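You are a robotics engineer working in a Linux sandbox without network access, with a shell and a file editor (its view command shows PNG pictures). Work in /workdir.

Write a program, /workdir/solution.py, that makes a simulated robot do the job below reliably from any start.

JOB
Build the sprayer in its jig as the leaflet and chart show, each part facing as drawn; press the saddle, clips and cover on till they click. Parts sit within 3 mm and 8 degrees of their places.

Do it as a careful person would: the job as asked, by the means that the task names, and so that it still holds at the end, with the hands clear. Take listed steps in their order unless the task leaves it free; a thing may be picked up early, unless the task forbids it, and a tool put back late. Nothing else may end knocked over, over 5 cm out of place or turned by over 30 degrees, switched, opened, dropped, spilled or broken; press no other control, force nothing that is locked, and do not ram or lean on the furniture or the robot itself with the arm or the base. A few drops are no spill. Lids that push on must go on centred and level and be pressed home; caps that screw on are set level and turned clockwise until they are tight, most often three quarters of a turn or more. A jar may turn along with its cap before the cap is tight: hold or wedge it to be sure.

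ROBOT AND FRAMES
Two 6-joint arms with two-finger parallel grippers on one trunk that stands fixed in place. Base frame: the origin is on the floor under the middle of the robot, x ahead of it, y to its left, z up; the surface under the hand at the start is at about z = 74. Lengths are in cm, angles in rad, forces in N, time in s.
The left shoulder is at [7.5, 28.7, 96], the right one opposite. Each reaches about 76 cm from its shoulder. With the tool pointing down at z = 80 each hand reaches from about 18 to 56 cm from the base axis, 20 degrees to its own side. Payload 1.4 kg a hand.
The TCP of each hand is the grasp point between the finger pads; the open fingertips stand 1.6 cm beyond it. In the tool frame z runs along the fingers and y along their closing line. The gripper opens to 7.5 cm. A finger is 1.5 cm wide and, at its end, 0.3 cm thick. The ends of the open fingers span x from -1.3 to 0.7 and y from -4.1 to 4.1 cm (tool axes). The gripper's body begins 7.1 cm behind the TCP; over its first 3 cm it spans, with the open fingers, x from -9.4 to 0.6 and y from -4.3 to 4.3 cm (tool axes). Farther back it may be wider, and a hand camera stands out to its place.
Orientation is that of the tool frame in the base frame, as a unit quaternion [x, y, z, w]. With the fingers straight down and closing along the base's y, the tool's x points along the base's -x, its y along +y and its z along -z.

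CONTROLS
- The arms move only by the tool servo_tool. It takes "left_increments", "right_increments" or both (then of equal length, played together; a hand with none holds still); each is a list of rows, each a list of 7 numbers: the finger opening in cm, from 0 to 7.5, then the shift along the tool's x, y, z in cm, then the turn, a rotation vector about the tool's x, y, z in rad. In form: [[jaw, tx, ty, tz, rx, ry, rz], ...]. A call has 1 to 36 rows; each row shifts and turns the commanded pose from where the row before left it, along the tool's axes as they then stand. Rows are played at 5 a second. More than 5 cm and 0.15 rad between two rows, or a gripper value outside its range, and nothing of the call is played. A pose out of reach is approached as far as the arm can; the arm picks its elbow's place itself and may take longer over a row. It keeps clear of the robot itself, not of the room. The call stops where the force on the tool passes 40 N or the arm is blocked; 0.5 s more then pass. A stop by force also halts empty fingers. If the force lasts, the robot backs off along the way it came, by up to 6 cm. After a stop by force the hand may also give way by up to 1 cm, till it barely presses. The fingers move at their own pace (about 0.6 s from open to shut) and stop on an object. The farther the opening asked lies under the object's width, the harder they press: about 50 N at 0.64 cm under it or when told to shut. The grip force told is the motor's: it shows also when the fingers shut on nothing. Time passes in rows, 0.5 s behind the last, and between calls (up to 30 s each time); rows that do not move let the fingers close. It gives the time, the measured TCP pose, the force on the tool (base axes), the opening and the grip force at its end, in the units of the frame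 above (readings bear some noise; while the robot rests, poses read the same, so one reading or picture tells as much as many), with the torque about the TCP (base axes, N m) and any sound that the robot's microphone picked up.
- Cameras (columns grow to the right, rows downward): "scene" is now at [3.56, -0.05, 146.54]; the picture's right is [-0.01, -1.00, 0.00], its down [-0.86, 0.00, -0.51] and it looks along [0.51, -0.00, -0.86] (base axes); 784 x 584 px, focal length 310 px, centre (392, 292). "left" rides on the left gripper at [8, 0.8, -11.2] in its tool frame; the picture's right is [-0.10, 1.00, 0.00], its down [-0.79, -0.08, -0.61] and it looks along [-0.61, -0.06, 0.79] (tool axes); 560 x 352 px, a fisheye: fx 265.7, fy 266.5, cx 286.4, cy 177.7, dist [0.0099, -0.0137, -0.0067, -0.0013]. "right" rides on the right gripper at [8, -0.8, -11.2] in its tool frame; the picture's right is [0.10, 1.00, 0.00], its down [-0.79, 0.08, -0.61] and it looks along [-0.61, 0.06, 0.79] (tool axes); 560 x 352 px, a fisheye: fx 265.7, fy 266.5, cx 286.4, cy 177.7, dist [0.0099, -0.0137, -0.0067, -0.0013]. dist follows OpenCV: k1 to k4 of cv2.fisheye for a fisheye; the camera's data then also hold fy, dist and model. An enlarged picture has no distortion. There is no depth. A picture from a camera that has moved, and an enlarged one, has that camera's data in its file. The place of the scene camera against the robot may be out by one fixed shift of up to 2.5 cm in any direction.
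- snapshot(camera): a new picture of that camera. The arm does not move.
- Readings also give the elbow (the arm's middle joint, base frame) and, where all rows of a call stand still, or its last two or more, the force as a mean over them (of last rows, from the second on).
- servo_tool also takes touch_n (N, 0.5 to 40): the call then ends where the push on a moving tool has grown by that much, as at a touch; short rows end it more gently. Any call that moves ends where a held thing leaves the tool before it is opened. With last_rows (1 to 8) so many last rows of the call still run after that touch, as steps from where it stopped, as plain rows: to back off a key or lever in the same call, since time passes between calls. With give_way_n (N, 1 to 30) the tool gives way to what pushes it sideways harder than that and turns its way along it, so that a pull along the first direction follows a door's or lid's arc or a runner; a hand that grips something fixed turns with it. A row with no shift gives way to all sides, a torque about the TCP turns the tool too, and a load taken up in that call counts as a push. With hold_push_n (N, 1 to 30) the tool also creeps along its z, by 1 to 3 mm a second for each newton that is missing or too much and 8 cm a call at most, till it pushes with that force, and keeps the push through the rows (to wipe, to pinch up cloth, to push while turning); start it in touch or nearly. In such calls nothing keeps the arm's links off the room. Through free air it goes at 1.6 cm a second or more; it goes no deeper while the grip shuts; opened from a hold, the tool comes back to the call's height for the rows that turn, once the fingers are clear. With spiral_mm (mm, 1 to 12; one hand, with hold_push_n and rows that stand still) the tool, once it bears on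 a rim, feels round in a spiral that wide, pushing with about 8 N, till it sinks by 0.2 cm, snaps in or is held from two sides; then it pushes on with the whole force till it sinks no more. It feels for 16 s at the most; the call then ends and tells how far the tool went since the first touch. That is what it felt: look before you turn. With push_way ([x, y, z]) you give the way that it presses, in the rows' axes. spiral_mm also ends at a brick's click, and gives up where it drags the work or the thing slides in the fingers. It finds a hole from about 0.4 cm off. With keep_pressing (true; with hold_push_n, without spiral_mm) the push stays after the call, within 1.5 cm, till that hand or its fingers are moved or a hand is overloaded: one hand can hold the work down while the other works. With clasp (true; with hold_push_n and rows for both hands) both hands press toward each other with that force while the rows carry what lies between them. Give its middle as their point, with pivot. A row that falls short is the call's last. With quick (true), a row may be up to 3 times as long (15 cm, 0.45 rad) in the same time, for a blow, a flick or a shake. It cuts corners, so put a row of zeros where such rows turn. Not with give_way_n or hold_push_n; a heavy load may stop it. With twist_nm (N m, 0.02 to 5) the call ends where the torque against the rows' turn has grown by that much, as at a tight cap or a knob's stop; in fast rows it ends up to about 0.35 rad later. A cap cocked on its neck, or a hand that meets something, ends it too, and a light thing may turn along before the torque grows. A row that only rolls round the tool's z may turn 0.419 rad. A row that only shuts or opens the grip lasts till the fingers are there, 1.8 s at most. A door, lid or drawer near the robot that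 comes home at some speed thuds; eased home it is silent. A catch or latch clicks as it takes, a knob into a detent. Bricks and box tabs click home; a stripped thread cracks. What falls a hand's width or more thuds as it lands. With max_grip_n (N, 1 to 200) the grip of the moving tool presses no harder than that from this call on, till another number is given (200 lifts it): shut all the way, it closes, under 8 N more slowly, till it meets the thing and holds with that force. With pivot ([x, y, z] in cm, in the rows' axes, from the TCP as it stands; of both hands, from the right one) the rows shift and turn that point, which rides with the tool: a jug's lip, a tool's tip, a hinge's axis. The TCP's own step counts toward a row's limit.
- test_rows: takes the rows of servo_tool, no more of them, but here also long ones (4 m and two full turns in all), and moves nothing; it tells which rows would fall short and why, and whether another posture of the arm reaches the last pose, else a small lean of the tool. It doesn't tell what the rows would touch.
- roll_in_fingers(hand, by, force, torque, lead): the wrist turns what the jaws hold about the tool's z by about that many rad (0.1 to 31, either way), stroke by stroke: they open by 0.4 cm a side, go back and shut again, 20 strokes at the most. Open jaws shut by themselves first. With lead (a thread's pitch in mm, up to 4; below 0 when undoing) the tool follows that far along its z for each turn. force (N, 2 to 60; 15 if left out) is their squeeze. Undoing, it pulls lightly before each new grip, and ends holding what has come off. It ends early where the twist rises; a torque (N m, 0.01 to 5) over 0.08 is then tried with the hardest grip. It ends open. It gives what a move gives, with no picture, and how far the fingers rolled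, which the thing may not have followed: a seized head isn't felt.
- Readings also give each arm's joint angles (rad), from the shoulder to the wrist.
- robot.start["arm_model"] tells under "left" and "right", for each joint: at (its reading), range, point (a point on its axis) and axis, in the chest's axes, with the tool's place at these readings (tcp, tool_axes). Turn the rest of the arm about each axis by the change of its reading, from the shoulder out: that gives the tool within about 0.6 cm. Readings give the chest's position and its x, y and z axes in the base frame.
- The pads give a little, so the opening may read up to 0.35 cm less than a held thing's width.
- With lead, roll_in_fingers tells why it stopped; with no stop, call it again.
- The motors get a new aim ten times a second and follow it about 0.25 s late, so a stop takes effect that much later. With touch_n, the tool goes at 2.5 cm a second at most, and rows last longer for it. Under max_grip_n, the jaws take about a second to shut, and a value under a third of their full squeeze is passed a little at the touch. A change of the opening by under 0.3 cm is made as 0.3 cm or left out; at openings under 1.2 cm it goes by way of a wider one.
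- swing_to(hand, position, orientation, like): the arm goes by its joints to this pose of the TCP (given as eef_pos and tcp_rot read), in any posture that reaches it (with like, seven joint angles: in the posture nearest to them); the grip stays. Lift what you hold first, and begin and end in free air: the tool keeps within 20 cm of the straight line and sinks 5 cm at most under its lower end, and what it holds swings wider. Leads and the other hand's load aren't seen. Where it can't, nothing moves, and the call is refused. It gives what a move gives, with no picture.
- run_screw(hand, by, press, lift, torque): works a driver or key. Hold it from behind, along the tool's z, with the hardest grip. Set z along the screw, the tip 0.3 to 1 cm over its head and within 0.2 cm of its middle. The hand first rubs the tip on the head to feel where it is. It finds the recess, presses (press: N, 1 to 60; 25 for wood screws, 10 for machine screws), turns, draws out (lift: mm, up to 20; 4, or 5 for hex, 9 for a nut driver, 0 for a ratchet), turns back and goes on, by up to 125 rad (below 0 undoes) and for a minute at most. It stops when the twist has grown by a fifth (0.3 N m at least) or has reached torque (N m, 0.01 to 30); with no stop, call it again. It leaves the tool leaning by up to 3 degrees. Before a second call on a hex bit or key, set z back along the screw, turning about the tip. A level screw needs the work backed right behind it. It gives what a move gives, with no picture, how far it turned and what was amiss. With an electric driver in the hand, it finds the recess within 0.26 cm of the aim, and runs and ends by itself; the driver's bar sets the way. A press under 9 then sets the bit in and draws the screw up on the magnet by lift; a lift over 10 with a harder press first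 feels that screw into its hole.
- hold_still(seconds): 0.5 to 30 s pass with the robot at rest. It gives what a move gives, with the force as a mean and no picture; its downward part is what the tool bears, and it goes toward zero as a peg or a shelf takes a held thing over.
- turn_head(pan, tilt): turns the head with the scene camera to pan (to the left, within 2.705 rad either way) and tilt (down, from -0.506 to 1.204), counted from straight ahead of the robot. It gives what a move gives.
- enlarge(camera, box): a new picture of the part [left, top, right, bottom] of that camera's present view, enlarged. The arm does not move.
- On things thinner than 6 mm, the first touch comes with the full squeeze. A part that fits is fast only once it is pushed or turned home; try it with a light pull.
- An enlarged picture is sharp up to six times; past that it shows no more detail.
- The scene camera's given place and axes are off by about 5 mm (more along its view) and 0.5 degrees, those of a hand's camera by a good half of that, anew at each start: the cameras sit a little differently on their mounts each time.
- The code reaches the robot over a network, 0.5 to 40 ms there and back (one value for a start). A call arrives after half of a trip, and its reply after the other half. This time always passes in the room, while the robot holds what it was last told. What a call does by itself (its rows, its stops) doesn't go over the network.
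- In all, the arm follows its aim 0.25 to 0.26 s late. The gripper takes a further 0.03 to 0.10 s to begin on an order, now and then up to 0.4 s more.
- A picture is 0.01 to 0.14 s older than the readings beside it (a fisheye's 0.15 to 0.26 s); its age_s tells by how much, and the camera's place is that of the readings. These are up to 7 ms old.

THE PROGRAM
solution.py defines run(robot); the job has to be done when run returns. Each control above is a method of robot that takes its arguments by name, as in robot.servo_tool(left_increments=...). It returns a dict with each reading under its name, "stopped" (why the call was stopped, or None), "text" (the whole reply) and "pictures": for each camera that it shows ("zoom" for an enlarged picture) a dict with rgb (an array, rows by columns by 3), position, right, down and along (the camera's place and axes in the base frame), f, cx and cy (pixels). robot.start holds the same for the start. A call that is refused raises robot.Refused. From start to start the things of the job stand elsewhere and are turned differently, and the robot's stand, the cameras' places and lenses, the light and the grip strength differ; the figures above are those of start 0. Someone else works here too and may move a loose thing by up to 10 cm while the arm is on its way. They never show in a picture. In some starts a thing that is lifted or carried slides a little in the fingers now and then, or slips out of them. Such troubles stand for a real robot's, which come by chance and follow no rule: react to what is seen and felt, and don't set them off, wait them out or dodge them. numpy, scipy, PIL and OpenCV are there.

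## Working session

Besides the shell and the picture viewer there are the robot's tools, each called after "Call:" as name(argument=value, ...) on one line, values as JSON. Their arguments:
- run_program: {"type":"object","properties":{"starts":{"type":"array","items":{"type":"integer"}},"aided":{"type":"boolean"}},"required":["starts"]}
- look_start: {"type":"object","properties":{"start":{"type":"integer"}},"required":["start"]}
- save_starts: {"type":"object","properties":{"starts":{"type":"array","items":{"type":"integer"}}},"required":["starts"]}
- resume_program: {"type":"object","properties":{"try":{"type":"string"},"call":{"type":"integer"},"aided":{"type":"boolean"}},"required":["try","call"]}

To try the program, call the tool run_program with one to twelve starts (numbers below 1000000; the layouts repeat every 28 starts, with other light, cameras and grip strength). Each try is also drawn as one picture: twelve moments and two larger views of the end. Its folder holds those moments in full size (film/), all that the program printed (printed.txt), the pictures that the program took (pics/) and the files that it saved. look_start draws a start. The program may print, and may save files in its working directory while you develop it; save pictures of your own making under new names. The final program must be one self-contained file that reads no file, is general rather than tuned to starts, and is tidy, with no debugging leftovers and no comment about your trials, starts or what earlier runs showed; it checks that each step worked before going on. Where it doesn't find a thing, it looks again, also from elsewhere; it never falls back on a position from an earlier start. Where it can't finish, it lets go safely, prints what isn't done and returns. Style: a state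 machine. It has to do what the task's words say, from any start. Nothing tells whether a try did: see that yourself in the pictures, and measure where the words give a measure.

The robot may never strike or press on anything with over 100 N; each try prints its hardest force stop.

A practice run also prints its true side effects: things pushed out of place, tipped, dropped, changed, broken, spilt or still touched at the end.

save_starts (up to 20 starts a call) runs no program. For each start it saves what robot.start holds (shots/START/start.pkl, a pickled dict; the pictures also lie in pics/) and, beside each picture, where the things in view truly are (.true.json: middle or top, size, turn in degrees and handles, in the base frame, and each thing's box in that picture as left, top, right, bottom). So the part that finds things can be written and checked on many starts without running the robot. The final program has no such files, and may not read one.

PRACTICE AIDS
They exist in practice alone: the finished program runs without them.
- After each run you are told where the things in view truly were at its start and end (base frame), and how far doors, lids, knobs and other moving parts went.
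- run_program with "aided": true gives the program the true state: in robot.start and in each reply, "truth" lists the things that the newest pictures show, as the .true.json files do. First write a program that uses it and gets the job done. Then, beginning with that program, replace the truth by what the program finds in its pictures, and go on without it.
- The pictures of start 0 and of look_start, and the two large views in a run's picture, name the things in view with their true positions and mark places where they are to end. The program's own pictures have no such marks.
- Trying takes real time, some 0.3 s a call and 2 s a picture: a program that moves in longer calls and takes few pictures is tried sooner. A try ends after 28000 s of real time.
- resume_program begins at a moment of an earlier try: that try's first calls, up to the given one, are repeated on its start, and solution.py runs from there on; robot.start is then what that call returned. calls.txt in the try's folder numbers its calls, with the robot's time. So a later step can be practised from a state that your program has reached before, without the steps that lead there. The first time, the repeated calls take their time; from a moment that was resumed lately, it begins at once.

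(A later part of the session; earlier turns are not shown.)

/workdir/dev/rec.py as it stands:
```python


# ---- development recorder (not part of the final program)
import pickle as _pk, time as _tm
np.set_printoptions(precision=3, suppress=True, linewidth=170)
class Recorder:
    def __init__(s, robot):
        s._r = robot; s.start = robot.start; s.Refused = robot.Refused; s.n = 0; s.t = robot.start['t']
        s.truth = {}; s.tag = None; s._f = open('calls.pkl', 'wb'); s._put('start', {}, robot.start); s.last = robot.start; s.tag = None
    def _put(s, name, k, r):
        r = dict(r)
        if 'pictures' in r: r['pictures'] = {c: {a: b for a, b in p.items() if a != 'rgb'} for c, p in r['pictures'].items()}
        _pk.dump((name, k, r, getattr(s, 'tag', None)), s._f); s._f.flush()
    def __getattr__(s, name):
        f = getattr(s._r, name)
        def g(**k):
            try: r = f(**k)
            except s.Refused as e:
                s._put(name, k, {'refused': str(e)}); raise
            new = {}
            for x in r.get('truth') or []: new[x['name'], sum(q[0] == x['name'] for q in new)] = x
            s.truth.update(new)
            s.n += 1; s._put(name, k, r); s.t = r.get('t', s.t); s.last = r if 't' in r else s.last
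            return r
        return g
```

```bash
cd /workdir && cat src/i_hand.py; ls; ls tries 2>/dev/null | tail; cat dev/lib.py
```

```text
# ---------------------------------------------------------------- moving an arm and looking with its camera

# For each joint: its backlash, how far its friction lets it trail its command, and its stiffness in N cm.
PLAY = np.array([0.002, 0, 0, 0, 0.002, 0])
TRAIL = np.array([0.002, 0.0065, 0.005, 0.004, 0.004, 0.003])
STIFFNESS = np.array([8000, 8000, 8000, 1000, 1000, 1000])


class Stopped(Exception):
    """A move did not run to its end."""


class Arm:
    """One arm. Its poses are corrected by the calibration, and near the work by a bias that the camera measures."""

    def __init__(self, robot, name):
        self.robot, self.name, self.side = robot, name, SIDES[name]
        self.offsets, self.mount, self.bias = np.zeros(6), camera_mount(self.side), pose()
        lens = robot.start['pictures'][name]
        self.lens = lens['f'], np.array([lens['cx'], lens['cy']]), np.array(lens['rgb'].shape[1::-1])
        self.links = None
        self.read(robot.start)
        self.command = self.motors
        self.jaw, self.parked, self.clicks = WIDE_OPEN, False, 0

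    def read(self, reply):
        """Takes the joint angles, refined by the finer reading of the tool's place."""
        angles = np.delete(reply[self.name + '_joint angles'], 2)
        place = np.array(reply[self.name + '_eef_pos'])
        J = jacobian(self.side, angles, place)[:3]
        miss = place - forward(self.side, angles)[:3, 3]
        self.motors = angles + J.T @ np.linalg.solve(J @ J.T + 200 * np.eye(3), miss)
        self.links = self.motors if self.links is None else np.clip(self.links, self.motors - PLAY, self.motors + PLAY)
        self.gap, self.force = reply[self.name + '_finger_gap'], np.array(reply[self.name + '_contact_force'])

    @property
    def joints(self):
        return self.links + sag(self.side, self.links) + self.offsets

    @property
    def T(self):
        return self.bias @ forward(self.side, self.joints)

    def send(self, rows, **options):
        for first in range(0, len(rows), 36):
            reply = self.robot.servo_tool(**{self.name + '_increments': rows[first:first + 36]}, **options)
            self.read(reply)
            self.clicks += len(re.findall('snap|click', str(reply.get('heard'))))
            note_reply(reply)  #dev
            if reply['stopped'] or 'out of reach' in reply['text']:
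                self.command = self.motors
                raise Stopped(reply['stopped'])

    def resume(self):
        """After a stop, lets the arm and the fingers come to rest."""
        self.send([[self.jaw] + [0.0] * 6] * 4)
        self.command = self.motors

    def play(self, commands, pace, rest=1):
        """Commands the motors through these angles, easing in and out, at up to pace cm a row."""
        commands = np.vstack([self.command, np.clip(commands, JOINT_LO + 0.03, JOINT_HI - 0.03)])
        tools = forward(self.side, commands)
        cost = [max(norm(step[:3, 3]) / pace, norm(rotvec(step)) / min(0.12, 0.06 * pace), 1e-6)
                for step in inv(tools[:-1]) @ tools[1:]]
        marks, count = np.r_[0, np.cumsum(cost)], math.ceil(sum(cost))
        speeds = np.r_[0.3, 0.7, np.ones(count - 2), 0.7, 0.3] if count > 1 else np.ones(1)
        times = np.r_[0, np.cumsum(speeds)] * marks[-1] / speeds.sum()
        tools = forward(self.side, np.stack([np.interp(times, marks, angles) for angles in commands.T], 1))
        rows = [[self.jaw, *step[:3, 3].tolist(), *rotvec(step).tolist()] for step in inv(tools[:-1]) @ tools[1:]]
        self.command, self.parked = commands[-1], False
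        self.send(rows + [[self.jaw] + [0.0] * 6] * rest)

    def follow(self, waypoints, pace):
        """Moves the joints through these angles; each first takes up its backlash and its friction."""
        lead = self.motors - self.links + np.clip(self.command - self.motors, -TRAIL, TRAIL)
        commands, last = [], self.links
        for links in waypoints - self.offsets - sag(self.side, waypoints - self.offsets):
            lead = np.where(np.abs(links - last) > 2e-4, np.sign(links - last) * (TRAIL + 0.8 * PLAY), lead)
            commands += [last + lead] * (not commands) + [links + lead]
            last = links
        self.play(commands, pace)

    def relax(self):
        """Takes back whatever push the command still has."""
        self.play([self.motors + np.clip(self.command - self.motors, -TRAIL, TRAIL)], 1.0, 0)

    def line(self, goal, pace=1.2):
        """Moves the tool in a straight line."""
        start = self.T
        tools = np.array([blend(start, goal, f) for f in np.linspace(0, 1, 2 + int(norm((goal - start)[:3, 3])))[1:]])
        self.follow(inverse(self.side, inv(self.bias) @ tools)[0], pace)

    def wrist_turn(self, shift, yaw=0.0):
        """The turn of the last three joints that shifts the tool over the table and turns it about the vertical."""
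        J = jacobian(self.side, self.joints, self.T[:3, 3])[[0, 1, 5], 3:] * [[1], [1], [8]]
        return np.r_[0, 0, 0, np.linalg.solve(J.T @ J + 2 * np.eye(3), J.T @ [shift[0], shift[1], 8 * yaw])]

    def steer(self, goal, within):
        """Turns the wrist till the tool is over the goal, unless it is already; tells whether it was."""
        error = twist_between(self.T, goal, self.T[:3, 3])
        there = norm(error[:2]) < within and abs(error[5]) < within / 6
        if not there:
            self.follow((self.joints + self.wrist_turn(error, error[5]))[None], 1.0)
        return there

    def settle(self, goal, within=0.05, height=0.15):
        """Corrects the tool's place till it is at the goal; the last bit is left to the wrist."""
        for _ in range(5):
            error = twist_between(self.T, goal, goal[:3, 3])
            if abs(error[2]) > height or norm(error[:2]) > 0.35 or norm(error[3:5]) > 0.025:
                self.line(goal)
            elif self.steer(goal, within):
                return

    def reach(self, goal, within=0.05, height=0.15):
        self.line(goal)
        self.settle(goal, within, height)

    def travel(self, goal, relief, load=np.zeros((0, 3)), clearance=2.0):
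        """Swings to a pose by the joints, lifting the hand and its load over what stands in the way."""
        self.bias = pose()
        fingers = [finger_cloud(gap, 0, FINGER_CORNERS) for gap in (self.gap, self.jaw)]
        cloud = np.vstack([BODY_POINTS[self.side], *fingers, load])
        share = np.linspace(0, 1, 61)[:, None]
        direct = forward(self.side, self.joints + share * (inverse(self.side, goal)[0] - self.joints))
        inward = unit((shoulder(self.side) - direct[:, :3, 3]) * (1, 1, 0)) * np.sin(np.pi * share)
        routes = []
        for pull in (0, 5, 10, 15):
            tools = shifted(direct, pull * inward)
            lift = np.maximum(0, relief.sunk(apply(tools, cloud), 1.2) + clearance)
            routes.append((lift.max() + 0.2 * pull, tools, lift))
        _, tools, lift = min(routes, key=lambda route: route[0])
        height = np.pad(tools[:, 2, 3] + lift, 1, 'edge')
        height = np.max([height[:-2], height[1:-1], height[2:]], 0)
        tools[:, 2, 3] = np.minimum(np.maximum.accumulate(height), np.maximum.accumulate(height[::-1])[::-1])
        self.follow(inverse(self.side, np.concatenate([tools, [goal]]))[0], 3.0 if len(load) else 4.2)

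    def park(self, relief):
        """Moves the hand out of the other's way and out of the scene camera's view."""
        if not self.parked:
            self.travel(pose(DOWN, (24, 58 * self.side, 100)), relief, clearance=4.0)
            self.parked = True

    def set_jaw(self, opening, force=None):
        self.jaw = float(np.clip(opening, 0, WIDE_OPEN))
        self.send([[self.jaw] + [0.0] * 6] * 3, **({'max_grip_n': force} if force else {}))

    def push(self, force, point, pace=0.8):
        """Sets the command as far beyond the present one as it takes to press on a point with this force."""
        torques = jacobian(self.side, self.joints, point)[:3].T @ force
        self.play(self.command + np.linspace(0, 1, 5)[1:, None] * torques / STIFFNESS, pace, 2)

    def correct(self, change, view):
        """Takes it that the hand, and the view that it has just taken, truly lie changed by so much."""
        self.bias, view.T = change @ self.bias, change @ view.T
        view.others[-1] = self.hand()

    def hand(self):
        return hand_solid(max(self.gap, 0)), self.T

    def camera(self):
        return self.T @ self.mount

    def look(self, point, radius, others):
        """An enlarged view of what lies within a radius of a point, with the things known to be in it."""
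        to = apply(inv(self.camera()), point)
        f, centre, size = self.lens
        half = np.array([f * min(0.62, math.atan(radius / norm(to))), 10])
        centre = np.clip(centre + f * angle_between(to, EZ) * unit(to[:2]), half, size - half)
        box = np.rint(np.r_[centre - half, centre + half]).astype(int).tolist()
        view = View.of(self.robot.enlarge(camera=self.name, box=box)['pictures']['zoom'])
        view.T, view.others = self.camera(), others + [self.hand()]
        return view


# ---------------------------------------------------------------- calibration

Glimpse = namedtuple('Glimpse', 'arm links whiten camera')


class Calibration:
    """Finds the joints' offsets, the cameras' mounts and the jig's place from views of the jig and the fingers."""
    POSTURES = [(15, 0, 0, 12), (5, 0, 55, 11), (20, 0, -60, 10), (35, 0, 10, 8), (0, 18, -35, 8), (25, -15, 85, 8),
                (30, 15, -90, 8), (-10, -15, 15, 8), (25, 0, 35, 9), (25, 0, -30, 9), (40, 0, 60, 9), (40, 0, -60, 9)]
    JIG_SCALE = 0.993
    DOUBT = np.r_[np.tile(np.repeat([0.035, 0.25, 0.006], [6, 3, 3]), 2), 2.0, 2.0, 0.015]

    def __init__(self, arms, bench):
        self.arms, self.bench, self.first_guess = arms, bench, bench.jig
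        self.jig_views, self.finger_views = [], []
        self.unknowns = np.zeros(len(self.DOUBT))

    def viewpoints(self, arm):
        """Poses over the jig, turned many ways, from which the hand's camera looks at it."""
        for tilt, roll, yaw, height in self.POSTURES:
            middle = self.bench.jig[:3, 3]
            heading = math.atan2(*(middle - shoulder(arm.side))[1::-1])
            rot = rz(heading) @ ry(-tilt * DEG) @ rx(arm.side * roll * DEG) @ rz(arm.side * yaw * DEG) @ DOWN
            camera = pose(rot, height * EZ) @ camera_mount(arm.side)
            aim = camera[:3, 3] - camera[:3, 2] * camera[2, 3] / camera[2, 2]
            T = pose(rot, middle - 0.7 * aim + height * EZ)
            q, slack = inverse(arm.side, T)
            if slack > 1.5 and np.minimum(q - JOINT_LO, JOINT_HI - q).min() > 0.12:
                yield T

    def observe(self, arm):
        """Measures the jig and the fingers from where the arm stands; tells whether the jig was found."""
        jig = self.bench.jig
        view = arm.look(jig[:3, 3], 15, [(TABLE, pose()), (JIG, jig)])
        hand, view.others = view.others[2], [view.others[0], view.others[2]]
        small, tcp = view.cut(np.zeros(2), view.size, 0.5), arm.T[:3, 3]
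        fit = fit_pose(JIG, jig, [small], spread(2.5, 0.08), reach=1.5, pivot=tcp, search=3.5, most=400)
        for reach, picture in ((0.6, small), (0.2, view)):
            fit = fit_pose(JIG, fit.T, [picture], spread(2.5, 0.08), reach=reach, pivot=tcp)
        if fit.score < 0.45:
            return False
        links, camera = arm.joints - arm.offsets, inv(fit.T) @ view.T
        camera[:3, 3] *= self.JIG_SCALE
        self.jig_views.append(Glimpse(arm, links, self.whitener(fit, 0.05, 0.002), camera))
        view.others = [(TABLE, pose()), (JIG, fit.T)]
        fit = fit_pose(*hand, [view], spread(0.4, 0.02), reach=0.25, pivot=tcp, search=0.6)
        if fit.score > 0.5 and fit.count > 20:
            self.finger_views.append(Glimpse(arm, links, self.whitener(fit, 0.1, 0.03), inv(fit.T) @ view.T))
        self.solve()
        return True

    @staticmethod
    def whitener(fit, shift, rot):
        return np.linalg.inv(np.linalg.cholesky(np.linalg.inv(fit.info) + np.linalg.inv(spread(shift, rot))))

    def adopt(self, unknowns):
        for arm, own in zip(self.arms.values(), unknowns[:24].reshape(2, 12)):
            arm.offsets, arm.mount = own[:6], camera_mount(arm.side) @ pose(turn(own[9:]), own[6:9])
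        self.bench.jig = moved(self.first_guess, np.r_[unknowns[24:26], 0, 0, 0, unknowns[26]], self.first_guess[:3, 3])

    def misfits(self, unknowns):
        self.adopt(unknowns)
        rows = []
        for views in (self.jig_views, self.finger_views):
            for arm, links, whiten, camera in views:
                tool = forward(arm.side, links + arm.offsets)
                seen = (self.bench.jig if views is self.jig_views else tool) @ camera
                rows.append(whiten @ twist_between(tool @ arm.mount, seen, tool[:3, 3]))
        return np.array(rows)

    def solve(self):
        weights = 1.0
        for _ in range(3):
            misfits = self.misfits(self.unknowns)
            slopes = np.stack([((self.misfits(self.unknowns + 0.01 * step) - misfits) * weights).ravel() / 0.01
                               for step in np.diag(self.DOUBT)], 1)
            change = np.linalg.solve(slopes.T @ slopes + np.eye(len(self.DOUBT)),
                                     -slopes.T @ (misfits * weights).ravel() - self.unknowns / self.DOUBT)
            self.unknowns = self.unknowns + change * self.DOUBT
            weights = 1 / np.sqrt(1 + (self.misfits(self.unknowns) ** 2).sum(1, keepdims=True) / 25)
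dev
pics
runs
shots
solution.py
src
start0
import glob as _g
for _f in sorted(_g.glob('/workdir/src/[a-z]_*.py')):
    exec(compile(open(_f).read(),_f,'exec'))
from util import load,save,sheet,runpics
import json,pickle,time
np.set_printoptions(precision=3,suppress=True,linewidth=170)
def draw(view,things,k=1,col=(255,0,0),img=None,gain=1):
    im=cv2.resize(np.clip(view.raw*np.float32(view.gain)*gain,0,255).astype(np.uint8),None,fx=k,fy=k,interpolation=cv2.INTER_CUBIC) if img is None else img
    for s,T in things:
        e=visible_edges(s,T,view,step=2.5/k,most=9000)
        for p in e.pixels:
            u,v=np.round((p+.5)*k-.5).astype(int)
            if 0<=u<im.shape[1] and 0<=v<im.shape[0]: im[v,u]=col
    return im
def bundle(build,par,free,obs,reaches=(.3,.2,.12,.08,.05,.04),psig=.3,verbose=True,others=None):
    """obs: list of [view,T,info,Tmean]; refines poses and model parameters"""
    p0=dict(par);free=list(free);m=len(free)
    for reach in reaches:
        S=build(par);dE=np.stack([(build({**par,k:par[k]+1e-3}).edges-S.edges)/1e-3 for k in free]) if m else np.zeros((0,)+S.edges.shape)
        sets=[]
        for o in obs:
            v,T=o[0],o[1];e=visible_edges(S,T,v,step=3,most=2500)
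            if len(e.pixels)<5: sets.append(None);continue
            piv=apply(T,S.middle);J=edge_jacobian(v,e,piv)
            d=dE[:,e.index,0]*(1-e.along[:,None])+dE[:,e.index,1]*e.along[:,None]
            Jp=np.einsum('knj,nj->nk',d@T[:3,:3].T,J[:,:3])
            px=max(3,reach*v.scale(e.points.mean(0)))
            sets.append((e,np.c_[J,Jp],px,piv,*edge_evidence(v,e,px)))
        n=6*len(obs)+m;x=np.zeros(n)
        for share in (.6,.5,.42,.35,.3,.27,.27):
            H=np.eye(n)*1e-6;g=np.zeros(n);sc=[]
            H[n-m:,n-m:]+=np.eye(m)/psig**2;g[n-m:]-=np.array([par[k]-p0[k] for k in free])/psig**2
            for i,s in enumerate(sets):
                if s is None: sc.append(0);continue
                e,J,px,piv,pl,st=s;ix=np.r_[6*i:6*i+6,n-m:n];sg=max(.8,share*px)
                su,of,tot=matched(pl,st,J@x[ix],sg);w=e.weights*su/(4*sg*sg)
                H[np.ix_(ix,ix)]+=J.T@(w[:,None]*J);g[ix]+=J.T@(w*of)
                H[6*i:6*i+6,6*i:6*i+6]+=obs[i][2];g[6*i:6*i+6]-=obs[i][2]@twist_between(obs[i][3],obs[i][1],piv)
                sc.append(e.weights@np.minimum(1,1.6*matched(pl,st,J@x[ix],1.3)[2])/e.weights.sum())
            x=np.linalg.solve(H,g)
        for i,s in enumerate(sets):
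            if s: obs[i][1]=moved(obs[i][1],x[6*i:6*i+6],s[3])
        for k,dx in zip(free,x[n-m:]): par[k]+=dx
    sd=np.sqrt(np.diag(np.linalg.inv(H)))[n-m:]
    if verbose:
        print('scores',np.round(sc,2));print(', '.join('%s=%.3f%s'%(k,par[k],'' if s<.02 else '(%.2f)'%s) for k,s in zip(free,sd)))
    return par
def autogain(rgb):
    c=cv2.blur(rgb,(5,5))[::4,::4].reshape(-1,3).astype(np.float32)/255
    u,v=chroma(c);m=(v-u>.4)&(v-u<1.0)&(np.abs(u+v)<.3)
    if m.sum()<50: return np.ones(3)
    return np.ones(3)*np.clip(.3/np.median(c[m].mean(1)),.6,1.5)
def V(f):
    return View.of(load(f))
def calls(run):
    """recorded calls of a run; pictures get their file name"""
    import os
    d=f'/workdir/runs/{run}';L=[];f=open(d+'/calls.pkl','rb')
    while True:
        try:L.append(pickle.load(f))
        except EOFError:break
    fs=sorted((f for f in _g.glob(d+'/pics/*.png') if '/000_' not in f),key=lambda f:int(f.split('/')[-1].split('_')[0]))
    if L[0][2]['t']>0: fs=fs[len(fs)-sum(len(r.get('pictures',{})) for _,_,r,_ in L[1:]):]
    fs=iter(fs)
    for n,(name,k,r,tag) in enumerate(L):
        for c,p in r.get('pictures',{}).items(): p['file']=next(fs,None) if n else f'{d}/pics/000_{c}.png'
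    return L
def pic(p):
    from PIL import Image
    return dict(p,rgb=np.array(Image.open(p['file']).convert('RGB')))
def Q(r,h): return np.array(r[h+'_joint angles'])[[0,1,3,4,5,6]]
def mosaic_of(run):
    L=calls(run);tiles=[pic(r['pictures']['zoom']) for n,k,r,t in L if t and t[0]=='tile'];wide=[pic(r['pictures']['scene']) for n,k,r,t in L[1:] if n=='snapshot'][0]
    truth={}
    for n,k,r,t in L[1:12]:
        for x in r.get('truth') or []: truth[x['name'],tuple(x['centre'])]=x
    return wide,tiles,list(truth.values())

def mosaic_view(run):
    wide,tiles,truth=mosaic_of(run)
    m=np.vstack([np.hstack([t['rgb'] for t in tiles[:4]]),np.hstack([t['rgb'] for t in tiles[4:8]])])
    v=View.of(dict(tiles[0],rgb=m));v.T=View.of(wide).T
    return v,truth
import glob
def runname(a): return glob.glob('/workdir/runs/%s*'%a)[0].split('/')[-1]
def fits(run):
    f=open('/workdir/runs/%s/fits.pkl'%runname(run),'rb');L=[]
    while True:
        try:L.append(pickle.load(f))
        except EOFError:return L
class Recorder: pass
_tm=time;_pk=pickle
exec(open('/workdir/dev/notes.py').read())
def note(*a): print('   ',*map(_fmt,a))
def state(run,n):
    fs=sorted(_g.glob('/workdir/runs/%s/states/*.pkl'%runname(run)))
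    return load_state([f for f in fs if int(f[-9:-4])<=n][-1],None)[0]
def offs(run): return int(open('/workdir/runs/%s/log.txt'%runname(run)).read().split()[0])
_C={}
def view_of(run,n,what=None):
    """the view of a logged fit, and its record"""
    run=runname(run)
    if run not in _C:_C[run]=calls(run),fits(run)
    L,F=_C[run];f=[f for f in F if f[0]==n and what in(None,f[1])][0]
    v=View.of(pic(L[n-offs(run)][2]['pictures']['zoom']));v.T=f[6];v.others=[(TABLE,pose()),(hand_solid(max(f[10],0)),f[9])]
    return v,f
def scene_of(run,k=0):
    L=calls(runname(run));tiles=[r['pictures']['zoom'] for n,a,r,t in L[1:] if n=='enlarge' and a['camera']=='scene'][8*k:8*k+8];tiles=[pic(t) for t in tiles]
    v=View.of(dict(tiles[0],rgb=np.vstack([np.hstack([t['rgb'] for t in tiles[:4]]),np.hstack([t['rgb'] for t in tiles[4:8]])])))
    v.T=View.of(pic([r['pictures']['scene'] for n,a,r,t in L[1:] if n=='snapshot'][k])).T
    return v
class Replay:
    """a robot that gives the recorded replies in their order"""
    class Refused(Exception): pass
    def __init__(s,run):
        s.L=calls(runname(run));s.n=0;s.start=s._r(0);s.t=0;s.truth={}
    def _r(s,n):
        r=dict(s.L[n][2]);r['pictures']={c:pic(p) for c,p in r.get('pictures',{}).items()};return r
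    def __getattr__(s,name):
        def g(**k):
            s.n+=1;assert s.L[s.n][0]==name,(s.n,name,s.L[s.n][0]);return s._r(s.n)
        return g
```

```bash
cd /workdir && cat src/e_models.py | sed -n 1,364p
```

```text
# ---------------------------------------------------------------- shapes of the things
# Frame of the sprayer: x from the handle to the barrel, y from the jet to the motor,
# z up from the shell's rim. Each part's own frame has these axes when it is seated.

TABLE_Z = 74.0
PLATE = 1.0
SHELL_IN_JIG = (0.02, 0.04, 2.95)
BARREL = 6.0
HANDLE_POSTS = [(2.0, 8.3), (2.0, 0.9), (-8.14, 8.31), (-8.14, 1.3)]
BARREL_POSTS = [(8.15, 10.0), (3.85, 10.0), (7.965, 1.2), (8.05, -9.8), (3.94, -9.8)]


def rounded(x, y, radius, grow=0.0):
    """Outline of a rectangle with round corners, grown on every side."""
    corners = [(x[1] - radius, y[1] - radius), (x[0] + radius, y[1] - radius),
               (x[0] + radius, y[0] + radius), (x[1] - radius, y[0] + radius)]
    angles = (np.arange(4)[:, None] + np.arange(5) / 4) * np.pi / 2
    return (np.array(corners)[:, None] + (radius + grow) * np.stack([np.cos(angles), np.sin(angles)], -1)
            ).reshape(-1, 2)


def handle_outline(grow=0.0, back=2.99):
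    return rounded((-9.25, back), (0.19, 9.31), 1.36, grow)


def window_outline(grow=0.0):
    return rounded((-7.23, 1.29), (1.70, 5.70), 0.89, grow)


def loft(loops, paint, sharp=True):
    """A closed band whose cross sections run through the loops, given as (outline, level)."""
    sections = np.stack([ring(outline, 2, level) for outline, level in loops], 1)
    return [Piece(a, b, paint, sharp=sharp) for a, b in zip(sections, np.roll(sections, -1, 0))]


def chamfered(axis, face, way, thick, span, floor, top, chamfer, paint):
    """A wall that faces against way along the axis, with a lead-in at its top."""
    profile = [(face, floor), (face + way * thick, floor), (face + way * thick, top),
               (face + way * chamfer, top), (face, top - chamfer)]
    return prism(profile, 1 - axis, *span, paint)


def guides(axis, middle, half, thick, span, floor, top):
    return [chamfered(axis, middle + way * half, way, thick, span, floor, top, 0.15, 'grey') for way in (-1, 1)]


def cradle(axis, place, half, bed, ribs, floor, top=-0.05):
    """Ribs across the axis and two end stops round a part with these half sizes."""
    thin = half[axis] < 0.5
    pieces = guides(1 - axis, place[1 - axis], half[1 - axis], 0.21,
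                    about(place[axis], min(0.6, half[axis] + 0.21)), floor, -0.4)
    for rib in ribs:
        spans = [about(place[axis], half[axis]), about(rib, 0.205)]
        pieces += guides(axis, place[axis], half[axis], 0.21 if thin else 0.3, spans[1], floor, top)
        pieces.append(box(spans[axis], spans[1 - axis], (floor, bed), 'grey'))
    return pieces


def ledges(axis, place, reach, bed, floor, top):
    """The two pockets that take the legs of a clip whose width lies along the axis."""
    pieces = []
    for way in (-1, 1):
        spans = [about(place[axis], 0.657), sorted(place[1 - axis] + way * np.array(reach))]
        pieces += guides(axis, place[axis], 0.657, 0.25, spans[1], floor, top)
        pieces.append(box(spans[axis], spans[1 - axis], (floor, bed), 'grey'))
    return pieces


SEATS = {'water pump': (BARREL, 2.053, 0.14), 'pump motor': (BARREL, 6.706, 0.04),
         'inlet valve': (BARREL, -5.994, 0.29), 'inline filter': (BARREL, -2.294, 0.045),
         'brass jet': (BARREL, -9.551, 0.047), 'lamp board': (BARREL, -7.947, 0.05),
         'trigger switch': (2.143, 4.003, 0.27), 'battery cell': (-3.276, 7.509, 0.25),
         'charging board': (-8.09, 4.702, 0.0), 'control board': (-3.022, 0.768, 0.0),
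         'far cell clip': (-1.77, 7.509, 0.6), 'near cell clip': (-4.778, 7.509, 0.6),
         'motor saddle': (BARREL, 6.706, 0.64), 'vented cover': (0, 0, 0)}


def shell_solid():
    deep, floor = -2.3, -1.64
    pieces = [rod(1.42, 0, 2.13, 2.89, 'grey', (-6.02, 0.05), bevel=0.1),
              prism(circle(0.3, (-6.02, 0.05), 8), 0, 1.6, 2.13, 'grey', sharp=False)]
    for way in (-1, 1):
        end = [(3.25, 0), (8.75, 0), (8.5, -1.2), (7.2, -2.2), (4.8, -2.2), (3.5, -1.2)]
        pieces += [box(sorted(BARREL + way * np.array([2.75, 3.05])), (-11.1, 11.1), (-0.5, 0), 'grey'),
                   box(sorted(BARREL + way * np.array([3.05, 3.25])), (-0.24, 9.38), (-0.5, 0), 'grey'),
                   prism(end, 1, *sorted((way * 10.7, way * 11.1)), 'grey')]
    for a in np.arange(8) * np.pi / 8:
        section = [(BARREL + r * math.cos(t), -0.45 - (r - 1.0) * math.sin(t))
                   for r, t in ((2.75, a), (3.05, a), (3.05, a + np.pi / 8), (2.75, a + np.pi / 8))]
        pieces.append(prism(section, 1, -11.1, 11.1, 'grey', sharp=False))
    for outer, inner, low in ((handle_outline(), handle_outline(-0.31), floor),
                              (window_outline(0.31), window_outline(), -1.95)):
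        pieces += loft([(outer, low), (outer, 0), (inner, 0), (inner, low)], 'grey')
    pieces += loft([(handle_outline(-0.2), -1.95), (handle_outline(), floor), (window_outline(0.1), floor),
                    (window_outline(0.1), -1.95)], 'grey', sharp=False)
    for outside, inside, way in ((0.19, 0.5, 1), (9.31, 9.0, -1)):
        pieces += [box((1.4, 2.9), sorted((outside, inside)), (floor, 0), 'grey'),
                   prism([(2.9, inside), (1.9, inside), (2.9, inside + way)], 2, floor, 0, 'grey', sharp=False)]
    for posts, top in ((BARREL_POSTS, 1.165), (HANDLE_POSTS, 1.05)):
        pieces += [rod(0.265, 2, -1.5, top, 'grey', at, sides=12) for at in posts]
    pieces += cradle(0, SEATS['pump motor'], (1.387, 2.136), -1.31, (8.307, 5.104), deep)
    pieces += cradle(0, SEATS['water pump'], (1.336, 1.784), -1.16, (3.252, 1.851), deep)
    pieces += cradle(0, SEATS['inline filter'], (0.935, 1.63), -0.855, (-1.196, -3.39), deep)
    pieces += cradle(0, SEATS['inlet valve'], (0.937, 1.136), -0.76, (-5.243, -6.746), deep)
    pieces += cradle(0, SEATS['brass jet'], (0.835, 0.836), -0.753, (-9.149,), deep)
    pieces += cradle(1, SEATS['lamp board'], (1.738, 0.113), -1.55, (4.546, 7.454), deep)
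    pieces += cradle(1, SEATS['battery cell'], (3.294, 0.938), -0.653, (-0.368, -6.184), floor, top=0.26)
    pieces += cradle(0, SEATS['trigger switch'], (0.354, 1.435), -0.75, (5.0, 3.0), floor)
    pieces += cradle(1, SEATS['control board'], (3.548, 0.113), -1.3, (0.187, -6.231), floor)
    pieces += cradle(0, SEATS['charging board'], (0.113, 2.04), -1.3, (6.41, 3.0), floor)
    for name in ('far cell clip', 'near cell clip'):
        pieces += ledges(0, SEATS[name], (0.956, 1.416), -0.25, floor, 0.15)
    return Solid(pieces + ledges(1, SEATS['motor saddle'], (1.416, 1.877), -0.36, deep, 0.05))


def cover_solid():
    pieces = []
    for radius, top, span in ((3.05, 2.53, (-11.1, 11.1)), (3.25, 2.75, (-0.24, 9.38))):
        dome = [(BARREL + radius * math.cos(a), 0.7 + (top - 0.7) * math.sin(a)) for a in np.linspace(0, np.pi, 17)]
        pieces.append(prism([(BARREL + radius, 0)] + dome + [(BARREL - radius, 0)], 1, *span, 'white'))
    edge = [(0, 0)] + [(0.26 * (1 - math.cos(a)), 1.68 + 0.26 * math.sin(a)) for a in np.linspace(0, np.pi / 2, 4)]
    pieces += loft([(handle_outline(-inset, 4.5), z) for inset, z in edge]
                   + [(window_outline(inset), z) for inset, z in edge[::-1]], 'white')
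    return Solid(pieces + [rod(0.32, 2, 1.93, 1.944, 'any', at, sides=12) for at in HANDLE_POSTS])


# The jig's blocks: the axis they face along, their inner face, the way outward, and their span.
BLOCKS = [(1, 9.426, 1, (-5.01, -1.5)), (1, 0.156, -1, (-5.01, -1.5)), (0, -9.293, -1, (3.03, 6.55)),
          (0, 9.348, 1, (5.04, 8.05)), (0, 9.237, 1, (-10.28, -8.05)), (0, 2.823, -1, (-10.28, -8.05))]
BLOCK_THICKNESS, BLOCK_HEIGHT = 1.25, 2.82


def jig_solid():
    pads = [((-8.84, -7.63), (1.02, 8.57), 1.0), ((4.83, 7.25), (8.05, 9.06), 0.38),
            ((4.83, 7.25), (0.51, 2.53), 0.28), ((4.83, 7.25), (-9.57, -8.56), 0.38)]
    return Solid([box((-11.25, 11.25), (-13.1, 13.1), (-PLATE, 0), 'grey', bevel=0.1)]
                 + [chamfered(axis, face, way, BLOCK_THICKNESS, span, 0, BLOCK_HEIGHT, 0.4, 'blue')
                    for axis, face, way, span in BLOCKS]
                 + [box(x, y, (0, height), 'blue') for x, y, height in pads])


def kitting_board(rails, slots):
    """A board with pairs of rails, as (axis, place, half gap, half length, height), and slots."""
    for axis, place, reach in slots:
        for way in (-1, 1):
            rails = rails + [(axis, np.add(place, way * reach * np.eye(2)[1 - axis]), 0.11, 0.25, 1.1)]
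    pieces = [box((-5.5, 5.5), (-12.5, 12.5), (-0.8, 0), 'grey', bevel=0.08)]
    for axis, place, gap, length, height in rails:
        for way in (-1, 1):
            spans = [sorted(place[axis] + way * np.array([gap, gap + 0.25])), about(place[1 - axis], length)]
            pieces.append(box(spans[axis], spans[1 - axis], (0, height), 'grey'))
    return Solid(pieces)


def arch(axis, outer, inner, half_height, paint):
    """A clip or saddle whose legs stand apart along the axis and thicken toward the feet."""
    bar, top = half_height - 0.25, inner + 0.25
    legs = [[(way * top, bar), (way * outer, -half_height), (way * (inner + 0.12), -half_height),
             (way * inner, 0.2 - half_height), (way * inner, bar)] for way in (-1, 1)]
    return ([prism(rectangle((-top, top), (bar, half_height)), 1 - axis, -0.595, 0.595, paint, 0.05)]
            + [prism(leg, 1 - axis, -0.595, 0.595, paint) for leg in legs])


def banded(radius, axis, levels, paints):
    return [rod(radius, axis, lo, hi, paint, bevel=0.06 * (lo == levels[0] or hi == levels[-1]))
            for lo, hi, paint in zip(levels, levels[1:], paints)]


Pad = namedtuple('Pad', 'axis span patches')


def pad(axis, half_width, *patches):
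    """Two opposite faces that the fingers may hold, with their patches in the other two coordinates."""
    return Pad(axis, (-half_width, half_width), patches)


class Kind:
    """What is known of a sort of part: its shape, where to hold it, its symmetry and how it can lie."""

    def __init__(self, pieces, paint, pads, entry, round_axis=None, two_way=False, snaps=False,
                 weight_at=(0, 0, 0), press_at=(), solid_pieces=0):
        self.solid = pieces if isinstance(pieces, Solid) else Solid(pieces)
        self.paint, self.pads, self.entry = PAINT[paint], pads, entry
        self.round_axis, self.snaps = round_axis, snaps
        self.weight_at = np.array(weight_at, float)
        self.press_at = press_at or [(0, 0, self.solid.hi[2])]
        self.reach = np.linalg.norm(self.solid.corners, axis=1).max()
        self.large, self.thin = bool(self.reach > 8), bool(min(self.solid.hi - self.solid.lo) < 0.55)
        self.body = Solid(pieces[:solid_pieces]) if solid_pieces else self.solid
        rolls = np.eye(3)[None] if round_axis is None else spin(round_axis, np.arange(24) * np.pi / 12)
        self.twins = pose(np.concatenate([rolls, rolls @ rz(np.pi)]) if two_way else rolls)
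        downs = []
        for down in (-EZ,) if self.large else (-EZ, EZ, -EX, EX, -EY, EY):
            if not any((self.twins[:, :3, :3] @ down @ other > 0.99).any() for other in downs):
                downs.append(down)
        self.lies = [aligning(down, -EZ) for down in downs]

    def lying(self, rot, at=(0, 0, 0)):
        """The pose with this turn in which the part's lowest corner is as high as the point."""
        return pose(rot, at - EZ * (self.solid.corners @ rot[2]).min())

    @functools.cache
    def ways_to_lie(self):
        """All poses on a level surface that look different, in steps of 15 degrees."""
        poses = []
        for lie, yaw in itertools.product(self.lies, np.arange(24) * np.pi / 12):
            T = self.lying(rz(yaw) @ lie)
            looks = (T @ self.twins)[:, :3, :3]
            if all((looks * other[:3, :3]).sum((1, 2)).max() < 2.99 for other in poses):
                poses.append(T)
        return poses

    def nearest_twin(self, T, other):
        """The pose that looks like T and is turned least from the other."""
        twins = T @ self.twins
        T = twins[(twins[:, :3, :3] * other[:3, :3]).sum((1, 2)).argmax()]
        if self.round_axis is None:
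            return T
        axis = self.round_axis
        return pose(aligning(other[:3, axis], T[:3, axis]) @ other[:3, :3], T[:3, 3])

    def apart(self, T, other):
        """Distance and angle between two poses of the part."""
        T = self.nearest_twin(T, other)
        return norm(T[:3, 3] - other[:3, 3]), norm(rotvec(T @ inv(other)))

    def levelled(self, T):
        """The nearest pose in which the part lies on a face, and the angle to it."""
        if self.round_axis is None:
            ups = np.vstack([T[:3, :3].T, -T[:3, :3].T])
        else:
            axis = T[:3, self.round_axis]
            ups = unit([axis, -axis, EZ - axis * axis[2]])
        up = ups[ups[:, 2].argmax()]
        return pose(aligning(up, EZ) @ T[:3, :3], T[:3, 3]), angle_between(up, EZ)


def square(u, v):
    return (-u, u), (-v, v)


def arch_pads(axis, outer, inner, half_height):
    top = inner + 0.25
    legs = [(sorted((way * inner, way * (top + outer) / 2)), (-half_height, half_height)) for way in (-1, 1)]
    return [pad(axis, outer, ((-0.6, 0.6), (-half_height, half_height - 0.2))),
            pad(1 - axis, 0.6, ((-top, top), (half_height - 0.25, half_height)), *legs)]


def handle_pads(z):
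    return [Pad(1, (0.19, 1.70), [((-6.3, 0.4), z)]), Pad(1, (5.70, 9.31), [((-6.3, 0.4), z)]),
            Pad(0, (-9.25, -7.23), [((2.6, 4.8), z)])]


PUMP = Kind([box((-1.29, 1.29), (-0.78, 1.75), (-1.3, 1.3), 'black', bevel=0.15),
             box((-1.29, 1.29), (-1.75, -0.78), (-1.3, 1.3), 'cream', bevel=0.15),
             rod(0.3, 1, -2.29, -1.75, 'cream', (0, -0.11), bevel=0.04, sides=16),
             box((-0.19, 0.19), (0.465, 1.465), (1.3, 1.305), 'white'),
             prism([(-0.64, 0.465), (0.64, 0.465), (0, -0.4)], 2, 1.3, 1.305, 'white')],
            'black', [pad(1, 1.75, square(1.15, 1.15)), pad(0, 1.3, square(1.6, 1.15)),
                      pad(2, 1.3, square(1.15, 1.6))], entry=1.11)
MOTOR = Kind(banded(1.35, 1, (-2.1, 1.46, 2.1), ('silver', 'red'))
             + [rod(0.35, 1, -2.77, -2.1, 'brass', bevel=0.04, sides=16)],
             'red', [pad(0, 1.35, square(2.0, 0)), pad(1, 2.1, square(1.2, 0.5), square(0.5, 1.2), square(0.9, 0.9))],
             entry=0.91, round_axis=1)
VALVE = Kind([box((-0.9, 0.9), (-1.1, 1.1), (-1.05, 1.05), 'green', bevel=0.13),
              rod(0.35, 0, -2.42, -0.9, 'green', (0, -0.05), bevel=0.05, sides=16)],
             'green', [pad(1, 1.1, square(0.8, 0.95)), pad(0, 0.9, square(1.0, 0.95)), pad(2, 1.05, square(0.8, 1.0))],
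             entry=0.71)
FILTER = Kind(banded(0.9, 1, (-1.6, -1.41, -1.11, 1.11, 1.41, 1.6), ('orange', 'white') * 2 + ('orange',)),
              'orange', [pad(0, 0.9, square(1.5, 0)), pad(1, 1.6, square(0.8, 0.3), square(0.3, 0.8), square(0.6, 0.6))],
              entry=0.45, round_axis=1, two_way=True)
JET = Kind([rod(0.8, 1, -0.8, 0.8, 'brass', bevel=0.09), prism(circle(0.7, sides=12), 1, -0.805, 0.805, 'any', sharp=False),
            Piece(ring(circle(0.5, sides=16), 1, -0.8), ring(circle(0.25, sides=16), 1, -1.1), 'black')],
           'brass', [pad(0, 0.8, square(0.75, 0)), Pad(1, (-1.1, 0.8), [square(0.2, 0.2)])], entry=0.36, round_axis=1)
LAMP = Kind([box((-1.7, 1.7), (-0.08, 0.08), (-1.6, 1.6), 'navy')]
            + [box(about(0.8 * math.cos(a), 0.18), (-0.28, -0.08), about(1.09 * math.sin(a), 0.18), 'cream', bevel=0.02)
               for a in np.arange(6) * np.pi / 3],
            'navy', [pad(1, 0.08, square(1.7, 1.6)), pad(0, 1.7, square(0, 1.6))], entry=1.5, solid_pieces=1)
SWITCH = Kind([box((-0.31, 0.31), (-1.4, 1.4), (-1.02, 1.02), 'black', bevel=0.06),
               box((-0.21, 0.21), (-0.3, 0.3), (1.02, 1.28), 'red', bevel=0.05)],
              'black', [pad(0, 0.31, square(1.35, 1.0)), pad(1, 1.4, square(0.25, 1.0))], entry=0.71, two_way=True)
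CELL = Kind(banded(0.9, 0, (-3.25, 2.0, 3.13, 3.25), ('purple', 'red', 'purple'))
            + [prism(circle(0.78, sides=12), 0, -3.255, 3.255, 'any', sharp=False)],
            'purple', [pad(1, 0.9, square(3.1, 0)), pad(0, 3.25, square(0.8, 0.3), square(0.3, 0.8), square(0.6, 0.6))],
            entry=0.3, round_axis=0)
CHARGER = Kind([box((-0.08, 0.08), (-2, 2), (-1.3, 1.3), 'red'),
                box((-0.39, -0.08), (-0.45, 0.45), (0.02, 0.77), 'silver', bevel=0.03),
                box((-0.22, -0.08), (0.81, 1.2), (0.28, 0.74), 'black')],
               'red', [pad(0, 0.08, square(2.0, 1.3)), pad(1, 2.0, square(0, 1.3))], entry=1.25)
CONTROL = Kind([box((-3.5, 3.5), (-0.08, 0.08), (-1.3, 1.3), 'green'),
                box((0.61, 1.81), (0.08, 0.3), (-0.16, 0.86), 'black', bevel=0.02),
                box((-1.36, -0.67), (0.08, 0.34), (-0.12, 0.52), 'silver', bevel=0.03),
                box((-2.38, -1.88), (0.08, 0.355), (-0.15, 0.49), 'cream', bevel=0.02)],
               'green', [pad(1, 0.08, square(3.5, 1.3)), pad(0, 3.5, square(0, 1.3))], entry=1.25)
CLIP = Kind(arch(1, 1.36, 0.945, 0.84, 'teal'), 'teal', arch_pads(1, 1.36, 0.945, 0.84),
            entry=0.4, two_way=True, snaps=True, weight_at=(0, 0, 0.2))
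SADDLE = Kind(arch(0, 1.81, 1.4, 1.01, 'yellow'), 'yellow', arch_pads(0, 1.81, 1.4, 1.01),
              entry=0.41, two_way=True, snaps=True, weight_at=(0, 0, 0.3))
SHELL = Kind(shell_solid(), 'grey', handle_pads((-1.6, 0)), entry=2.1, weight_at=(3.0, 1.7, -1.0))
COVER = Kind(cover_solid(), 'white', handle_pads((0, 1.68)), entry=1.17, snaps=True, weight_at=(3.0, 1.7, 1.3),
             press_at=[(2.0, 1.0, 1.94), (BARREL, -6.0, 2.53), (BARREL, 6.0, 2.75), (-8.2, 4.0, 1.94)])

LEAFLET = [('lower shell', SHELL), ('water pump', PUMP), ('pump motor', MOTOR), ('inlet valve', VALVE),
           ('inline filter', FILTER), ('brass jet', JET), ('lamp board', LAMP), ('trigger switch', SWITCH),
           ('battery cell', CELL), ('charging board', CHARGER), ('control board', CONTROL),
           ('far cell clip', CLIP), ('near cell clip', CLIP), ('motor saddle', SADDLE), ('vented cover', COVER)]

TABLE = Solid([box((-100, 200), (-200, 200), (TABLE_Z - 4, TABLE_Z), 'table', sharp=False)])
JIG = jig_solid()
KITTING_BOARDS = {
    1: kitting_board([(0, (2.6, 8.05), 1.12, 1.45, 0.5), (0, (2.6, -8.5), 0.82, 1.1, 0.4),
                      (0, (-2.6, -3.0), 0.75, 0.56, 0.4)], [(1, (-2.6, 2.5), 1.45)]),
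    -1: kitting_board([(1, (0, 9.8), 0.82, 2.3, 0.4), (0, (2.6, -8.5), 0.38, 1.0, 0.8)],
                      [(1, (0, 4.6), 3.2), (0, (2.6, -1.5), 1.7)])}

# ---------------------------------------------------------------- shape of a hand, in the tool's frame

# Cross sections of a finger: z, back and front edge in x, inner and outer face from the jaw line.
FINGER = np.array([(1.58, -0.58, 0.56, 0.0, 0.23), (-1.2, -3.1, 0.58, 0.03, 0.68), (-3.6, -5.35, 0.6, 0.12, 1.62),
                   (-4.5, -6.5, 0.6, 0.15, 2.0), (-5.3, -9.4, 0.6, 0.2, 2.3), (-7.1, -9.4, 0.6, 0.2, 2.5)])


def finger_at(z, column):
    return np.interp(z, FINGER[::-1, 0], FINGER[::-1, column])


def hand_solid(gap):
    pieces = []
    for way in (-1, 1):
        rings = [[(x, way * (gap / 2 + y), z) for x, y in rectangle((back, front), (inner, outer))]
                 for z, back, front, inner, outer in FINGER]
        pieces += [Piece(a, b, 'hand', bevel=0.06, sharp=a[0][2] > -2) for a, b in zip(rings, rings[1:])]
    return Solid(pieces + [box((-9.4, 0.7), (-4.6, 4.6), (-10, -6.7), 'hand', sharp=False)])


def camera_mount(side):
    right, along = unit([-0.098 * side, 0.995, 0]), unit([-0.609, -0.06 * side, 0.791])
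    return pose(np.stack([right, np.cross(along, right), along], 1), (8, 0.8 * side, -11.18))


def finger_points():
    """Points over the front part of one finger: x, y from the jaw line, z, and y as a share of its thickness."""
    points = []
    for z in np.r_[np.arange(1.6, 0, -0.15), np.arange(0, -4.6, -0.35)]:
        back, front, outer = finger_at(z, 1) - 0.03, finger_at(z, 2) + 0.04, finger_at(z, 4) + 0.04
        across = np.linspace(back, front, 2 + int((front - back) / (0.15 if z > 1.5 else 0.45 if z > -1 else 0.9)))
        points += [(x, outer, z, 1) for x in across]
        points += [(x, share * outer, z, share) for x in (across if z > 1.5 else (back, front))
                   for share in ((0, 0.25, 0.5, 0.75) if z > 1.5 else (0, 0.35, 0.7) if z > 0 else (0, 0.5))]
    return np.array(points)


def body_points(side):
    """Points round the gripper's body, the wrist and the camera."""
    palm = [(x, y, z) for x in np.linspace(-9.4, 0.6, 5) for y in np.linspace(-4.5, 4.5, 5) for z in (-7.0, -9.5)
            if z > -8 or abs(y) > 4 or x in (-9.4, 0.6)]
    heels = [(x, y, z) for x, z in ((-9.4, -5.3), (-7.5, -4.8)) for y in np.linspace(-3.5, 3.5, 5)]
    wrist = [(x, y, z) for z, radius in ((-13, 3.2), (-18, 5.0), (-23, 5.0)) for x, y in circle(radius, (-4.4, 0), 6)]
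    cube = apply(camera_mount(side), list(itertools.product((-1.4, 1.4), (-1.4, 1.4), (-2.9, 0))))
    return np.vstack([palm, heels, wrist, cube, [(x, 0.4 * side, -12.5) for x in (2, 5)]])


FINGER_POINTS = finger_points()
BODY_POINTS = {side: body_points(side) for side in (1, -1)}
```

```bash
cd /workdir && cat dev/notes.py | head -120; cat dev/ov.py; cat dev/mk.sh
```

```text
# ---- development notes (not part of the final program)
import os as _os, io as _io, json as _js, glob as _gl
cv2.setNumThreads(1)
_OPT = _js.load(open('/workdir/dev/opt.json'))
_T0 = _tm.time()
def _fmt(a):
    if isinstance(a, np.ndarray): return '[' + ' '.join(('%.2f' if abs(a).max() > .09 else '%.3f') % x for x in a.ravel()) + ']'
    return '%.2f' % a if isinstance(a, float) else str(a)
def note(*a):
    with open('log.txt', 'a') as f: print('   ', *map(_fmt, a), file=f)
def _named():
    return {id(v): k for k, v in globals().items() if isinstance(v, (Kind, Solid, type))}
class _P(_pk.Pickler):
    def persistent_id(s, o):
        return 'robot' if isinstance(o, Recorder) else s.names.get(id(o))
class _U(_pk.Unpickler):
    def persistent_load(s, k): return s.robot if k == 'robot' else globals()[k]
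def checkpoint(job, state):
    import zlib
    r = job.robot
    with open('log.txt', 'a') as f:
        print('%d t=%.0f real=%.0f %s %s' % (r.n, r.t, _tm.time() - _T0, state.__name__, job.part.name if job.part else ''), file=f)
    _os.makedirs('states', exist_ok=True)
    b = _io.BytesIO(); p = _P(b); p.names = _named()
    p.names.update({id(k.solid): n + '.solid' for n, k in globals().items() if isinstance(k, Kind)})
    p.dump((job, state.__name__, {h: {k: v for k, v in q.items()} for h, q in r.start['pictures'].items() if h != 'scene'} if 0 else None))
    name = 'states/%05d.pkl' % r.n
    if not _os.path.exists(name): open(name, 'wb').write(zlib.compress(b.getvalue(), 1))
    stop = _OPT.get('stop')
    if stop and state.__name__ == 'choose' and any(p.built and p.name == stop for p in job.bench.parts): raise SystemExit
    if _os.path.exists('/workdir/dev/halt'): raise SystemExit
def load_state(path, robot):
    import zlib
    u = _U(_io.BytesIO(zlib.decompress(open(path, 'rb').read()))); u.robot = robot
    u.persistent_load = lambda k: robot if k == 'robot' else eval(k, globals())
    return u.load()
def resumed(robot):
    try:
        if robot.start['t'] == 0:
            job = Job(robot); job.run(job.set_up)
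        else:
            run, n = _OPT['resume']; robot.n = n
            job, state, _ = load_state('/workdir/runs/%s/states/%05d.pkl' % (run, n), robot)
            _arm = globals()['Arm']; globals()['Arm'] = lambda *a: None
            fresh = Job(robot); globals()['Arm'] = _arm
            for o, new in [(job, fresh), (job.bench, Bench())] + [(p, Part(p.name, p.kind)) for p in job.bench.parts]:
                for k, v in vars(new).items(): vars(o).setdefault(k, v)
            exec(_OPT.get('patch', ''), dict(globals(), job=job))
            if _OPT.get('x'): exec(open('/workdir/dev/' + _OPT['x']).read(), dict(globals(), job=job))
            job.run(getattr(job, _OPT.get('state') or state))
    except SystemExit:
        print('halted')
    print('calls', robot.n, 'sim', robot.t, 'real', round(_tm.time() - _T0))
    return True
def _draw(view, things):
    im = np.clip((view.raw * np.float32(view.gain) / 255) ** .8 * 255, 0, 255).astype(np.uint8)
    for s, T, col in things:
        for p in visible_edges(s, T, view, step=3, most=4000).pixels:
            u, v = np.round(p).astype(int)
            if 0 <= u < im.shape[1] and 0 <= v < im.shape[0]: im[v, u] = col
    return im
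def _save(name, im):
    _os.makedirs('ov', exist_ok=True); cv2.imwrite('ov/%s.jpg' % name, im[..., ::-1], [1, 92])
def note_fit(job, what, view, part, A, B, score, solid=None, count=None, quiet=0):
    solid = solid or part.solid
    if B is None: note(what, 'NONE'); _save('%05d_%s' % (job.robot.n, what), _draw(view, [])); return
    if part is not None and not part.kind.large: B = part.kind.nearest_twin(B, A)
    H = job.arm.T; d = twist_between(A, B, H[:3, 3] if solid.radius > 8 else A[:3, 3])
    if what == 'held': d = np.r_[d[:3] @ H[:3, :3], d[3:] @ H[:3, :3]]
    if not quiet: note(job.robot.n, what, score, d[:3], (d[3:] / DEG).round(1), '' if count is None else 'n%d' % count, 's%.1f%%' % (100 * _SIZE[0]))
    with open('fits.pkl', 'ab') as f: _pk.dump((job.robot.n, what, job.part.name, A, B, score, view.T, view.f, view.centre, H, job.arm.gap, job.arm.side, _SIZE[0], job.arm.joints, job.arm.bias), f)
    _save('%05d_%s' % (job.robot.n, what), _draw(view, [(solid, B, (255, 0, 255)), (*view.others[-1], (0, 255, 255))]))
def note_bench(job, view):
    b = job.bench
    note('survey: jig', b.jig[:2, 3], 'boards', list(b.boards), 'missing', [p.name for p in b.parts if p.T is None])
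    view.others = []
    _save('%05d_survey' % job.robot.n, cv2.resize(_draw(view, [(s, T, (255, 0, 255)) for s, T in b.things()]), None, fx=.6, fy=.6, interpolation=cv2.INTER_AREA))
def _desc(side, T):
    q, s = inverse(side, T)
    return '%s t%.0f az%.0f r%.0f sl%.1f' % (_fmt(T[:3, 3]), angle_between(T[:3, 2], -EZ) / DEG, math.atan2(T[1, 2], T[0, 2]) / DEG, abs(math.asin(T[2, 1])) / DEG, s)
def note_move(job, source):
    m = job.move
    if m is None: return note('NO PLAN')
    note('LR'[m.side < 0], 'w%.1f c%.1f' % (m.width, m.cost), _desc(m.side, source @ m.grip), '->', _desc(m.side, m.target @ m.grip), m.stop + ' ROUGH' * m.rough)
def note_stop(job):
    import sys
    note('STOPPED', repr(sys.exc_info()[1])[:200], 'gap', job.arm.gap, job.arm.force)
def _truth(job, name):
    xs = [x for k, x in job.robot.truth.items() if k[0] in name]
    return xs
def note_truth(job, final=False):
    p = job.part; sh = _truth(job, 'lower shell')
    if not sh: return
    sh = sh[0]; S = pose(rz((sh['yaw'] + 90) * DEG), sh['centre']) @ pose(at=-SHELL.solid.middle - (.1, .07, -.1))
    want = np.array(SEATS.get(p.name, (0, 0, 0))) + p.solid.middle
    if p is job.bench.shell: return note('TRUTH shell', sh['centre'], sh['yaw'], sh['tilt'])
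    xs = [(apply(inv(S), x['centre']) - want, x) for x in _truth(job, p.name)]
    if xs:
        d, x = min(xs, key=lambda a: norm(a[0]))
        note('FINAL' if final else 'TRUTH', p.name, d, 'yaw %.0f tilt %d' % (x['yaw'] - sh['yaw'], x['tilt']))
_KNOWN = ('t:', 'left', 'right', 'chest', 'head')
def note_reply(reply):
    extra = [l for l in reply['text'].split('\n') if not l.startswith(_KNOWN)]
    if extra or reply['stopped']: note('REPLY', reply['t'], reply['stopped'], [k for k in reply if not k.startswith(_KNOWN + ('truth', 'stopped', 'text')) and k != 't'], extra)
_SIZE = [0]
def note_size(x): _SIZE[0] = x
def true_of(job, name):
    return ' '.join('%s y%.0f t%d' % (x['centre'], x['yaw'], x['tilt']) for x in job.robot.last.get('truth') or [] if name in x['name'])
import sys,glob,cv2,numpy as np
from util import sheet
run=glob.glob('/workdir/runs/%s*'%sys.argv[1])[0];cols=int(sys.argv[2]);k=float(sys.argv[3]);ims=[];lab=[]
for a in sys.argv[4:]:
    n,_,w=a.partition('_')
    for f in sorted(glob.glob('%s/ov/%05d_%s*'%(run,int(n),w)))[-1:]:
        ims.append(cv2.resize(cv2.imread(f)[...,::-1],None,fx=k,fy=k,interpolation=cv2.INTER_AREA));lab.append(f.split('/')[-1][:-4].lstrip('0'))
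sheet(ims,cols,labels=lab)
#!/bin/bash
# dev build; usage: mk.sh '{"stop":...}'
cd /workdir
echo "${1:-{\}}" > dev/opt.json
rm -f dev/halt
( echo "import os; os.environ['OMP_NUM_THREADS']=os.environ['OPENBLAS_NUM_THREADS']='1'"; cat src/[a-z]_*.py dev/rec.py dev/notes.py ) > solution.py
python3 -c "import ast;ast.parse(open('solution.py').read())" && python3 -m pyflakes solution.py 2>/dev/null | head
```

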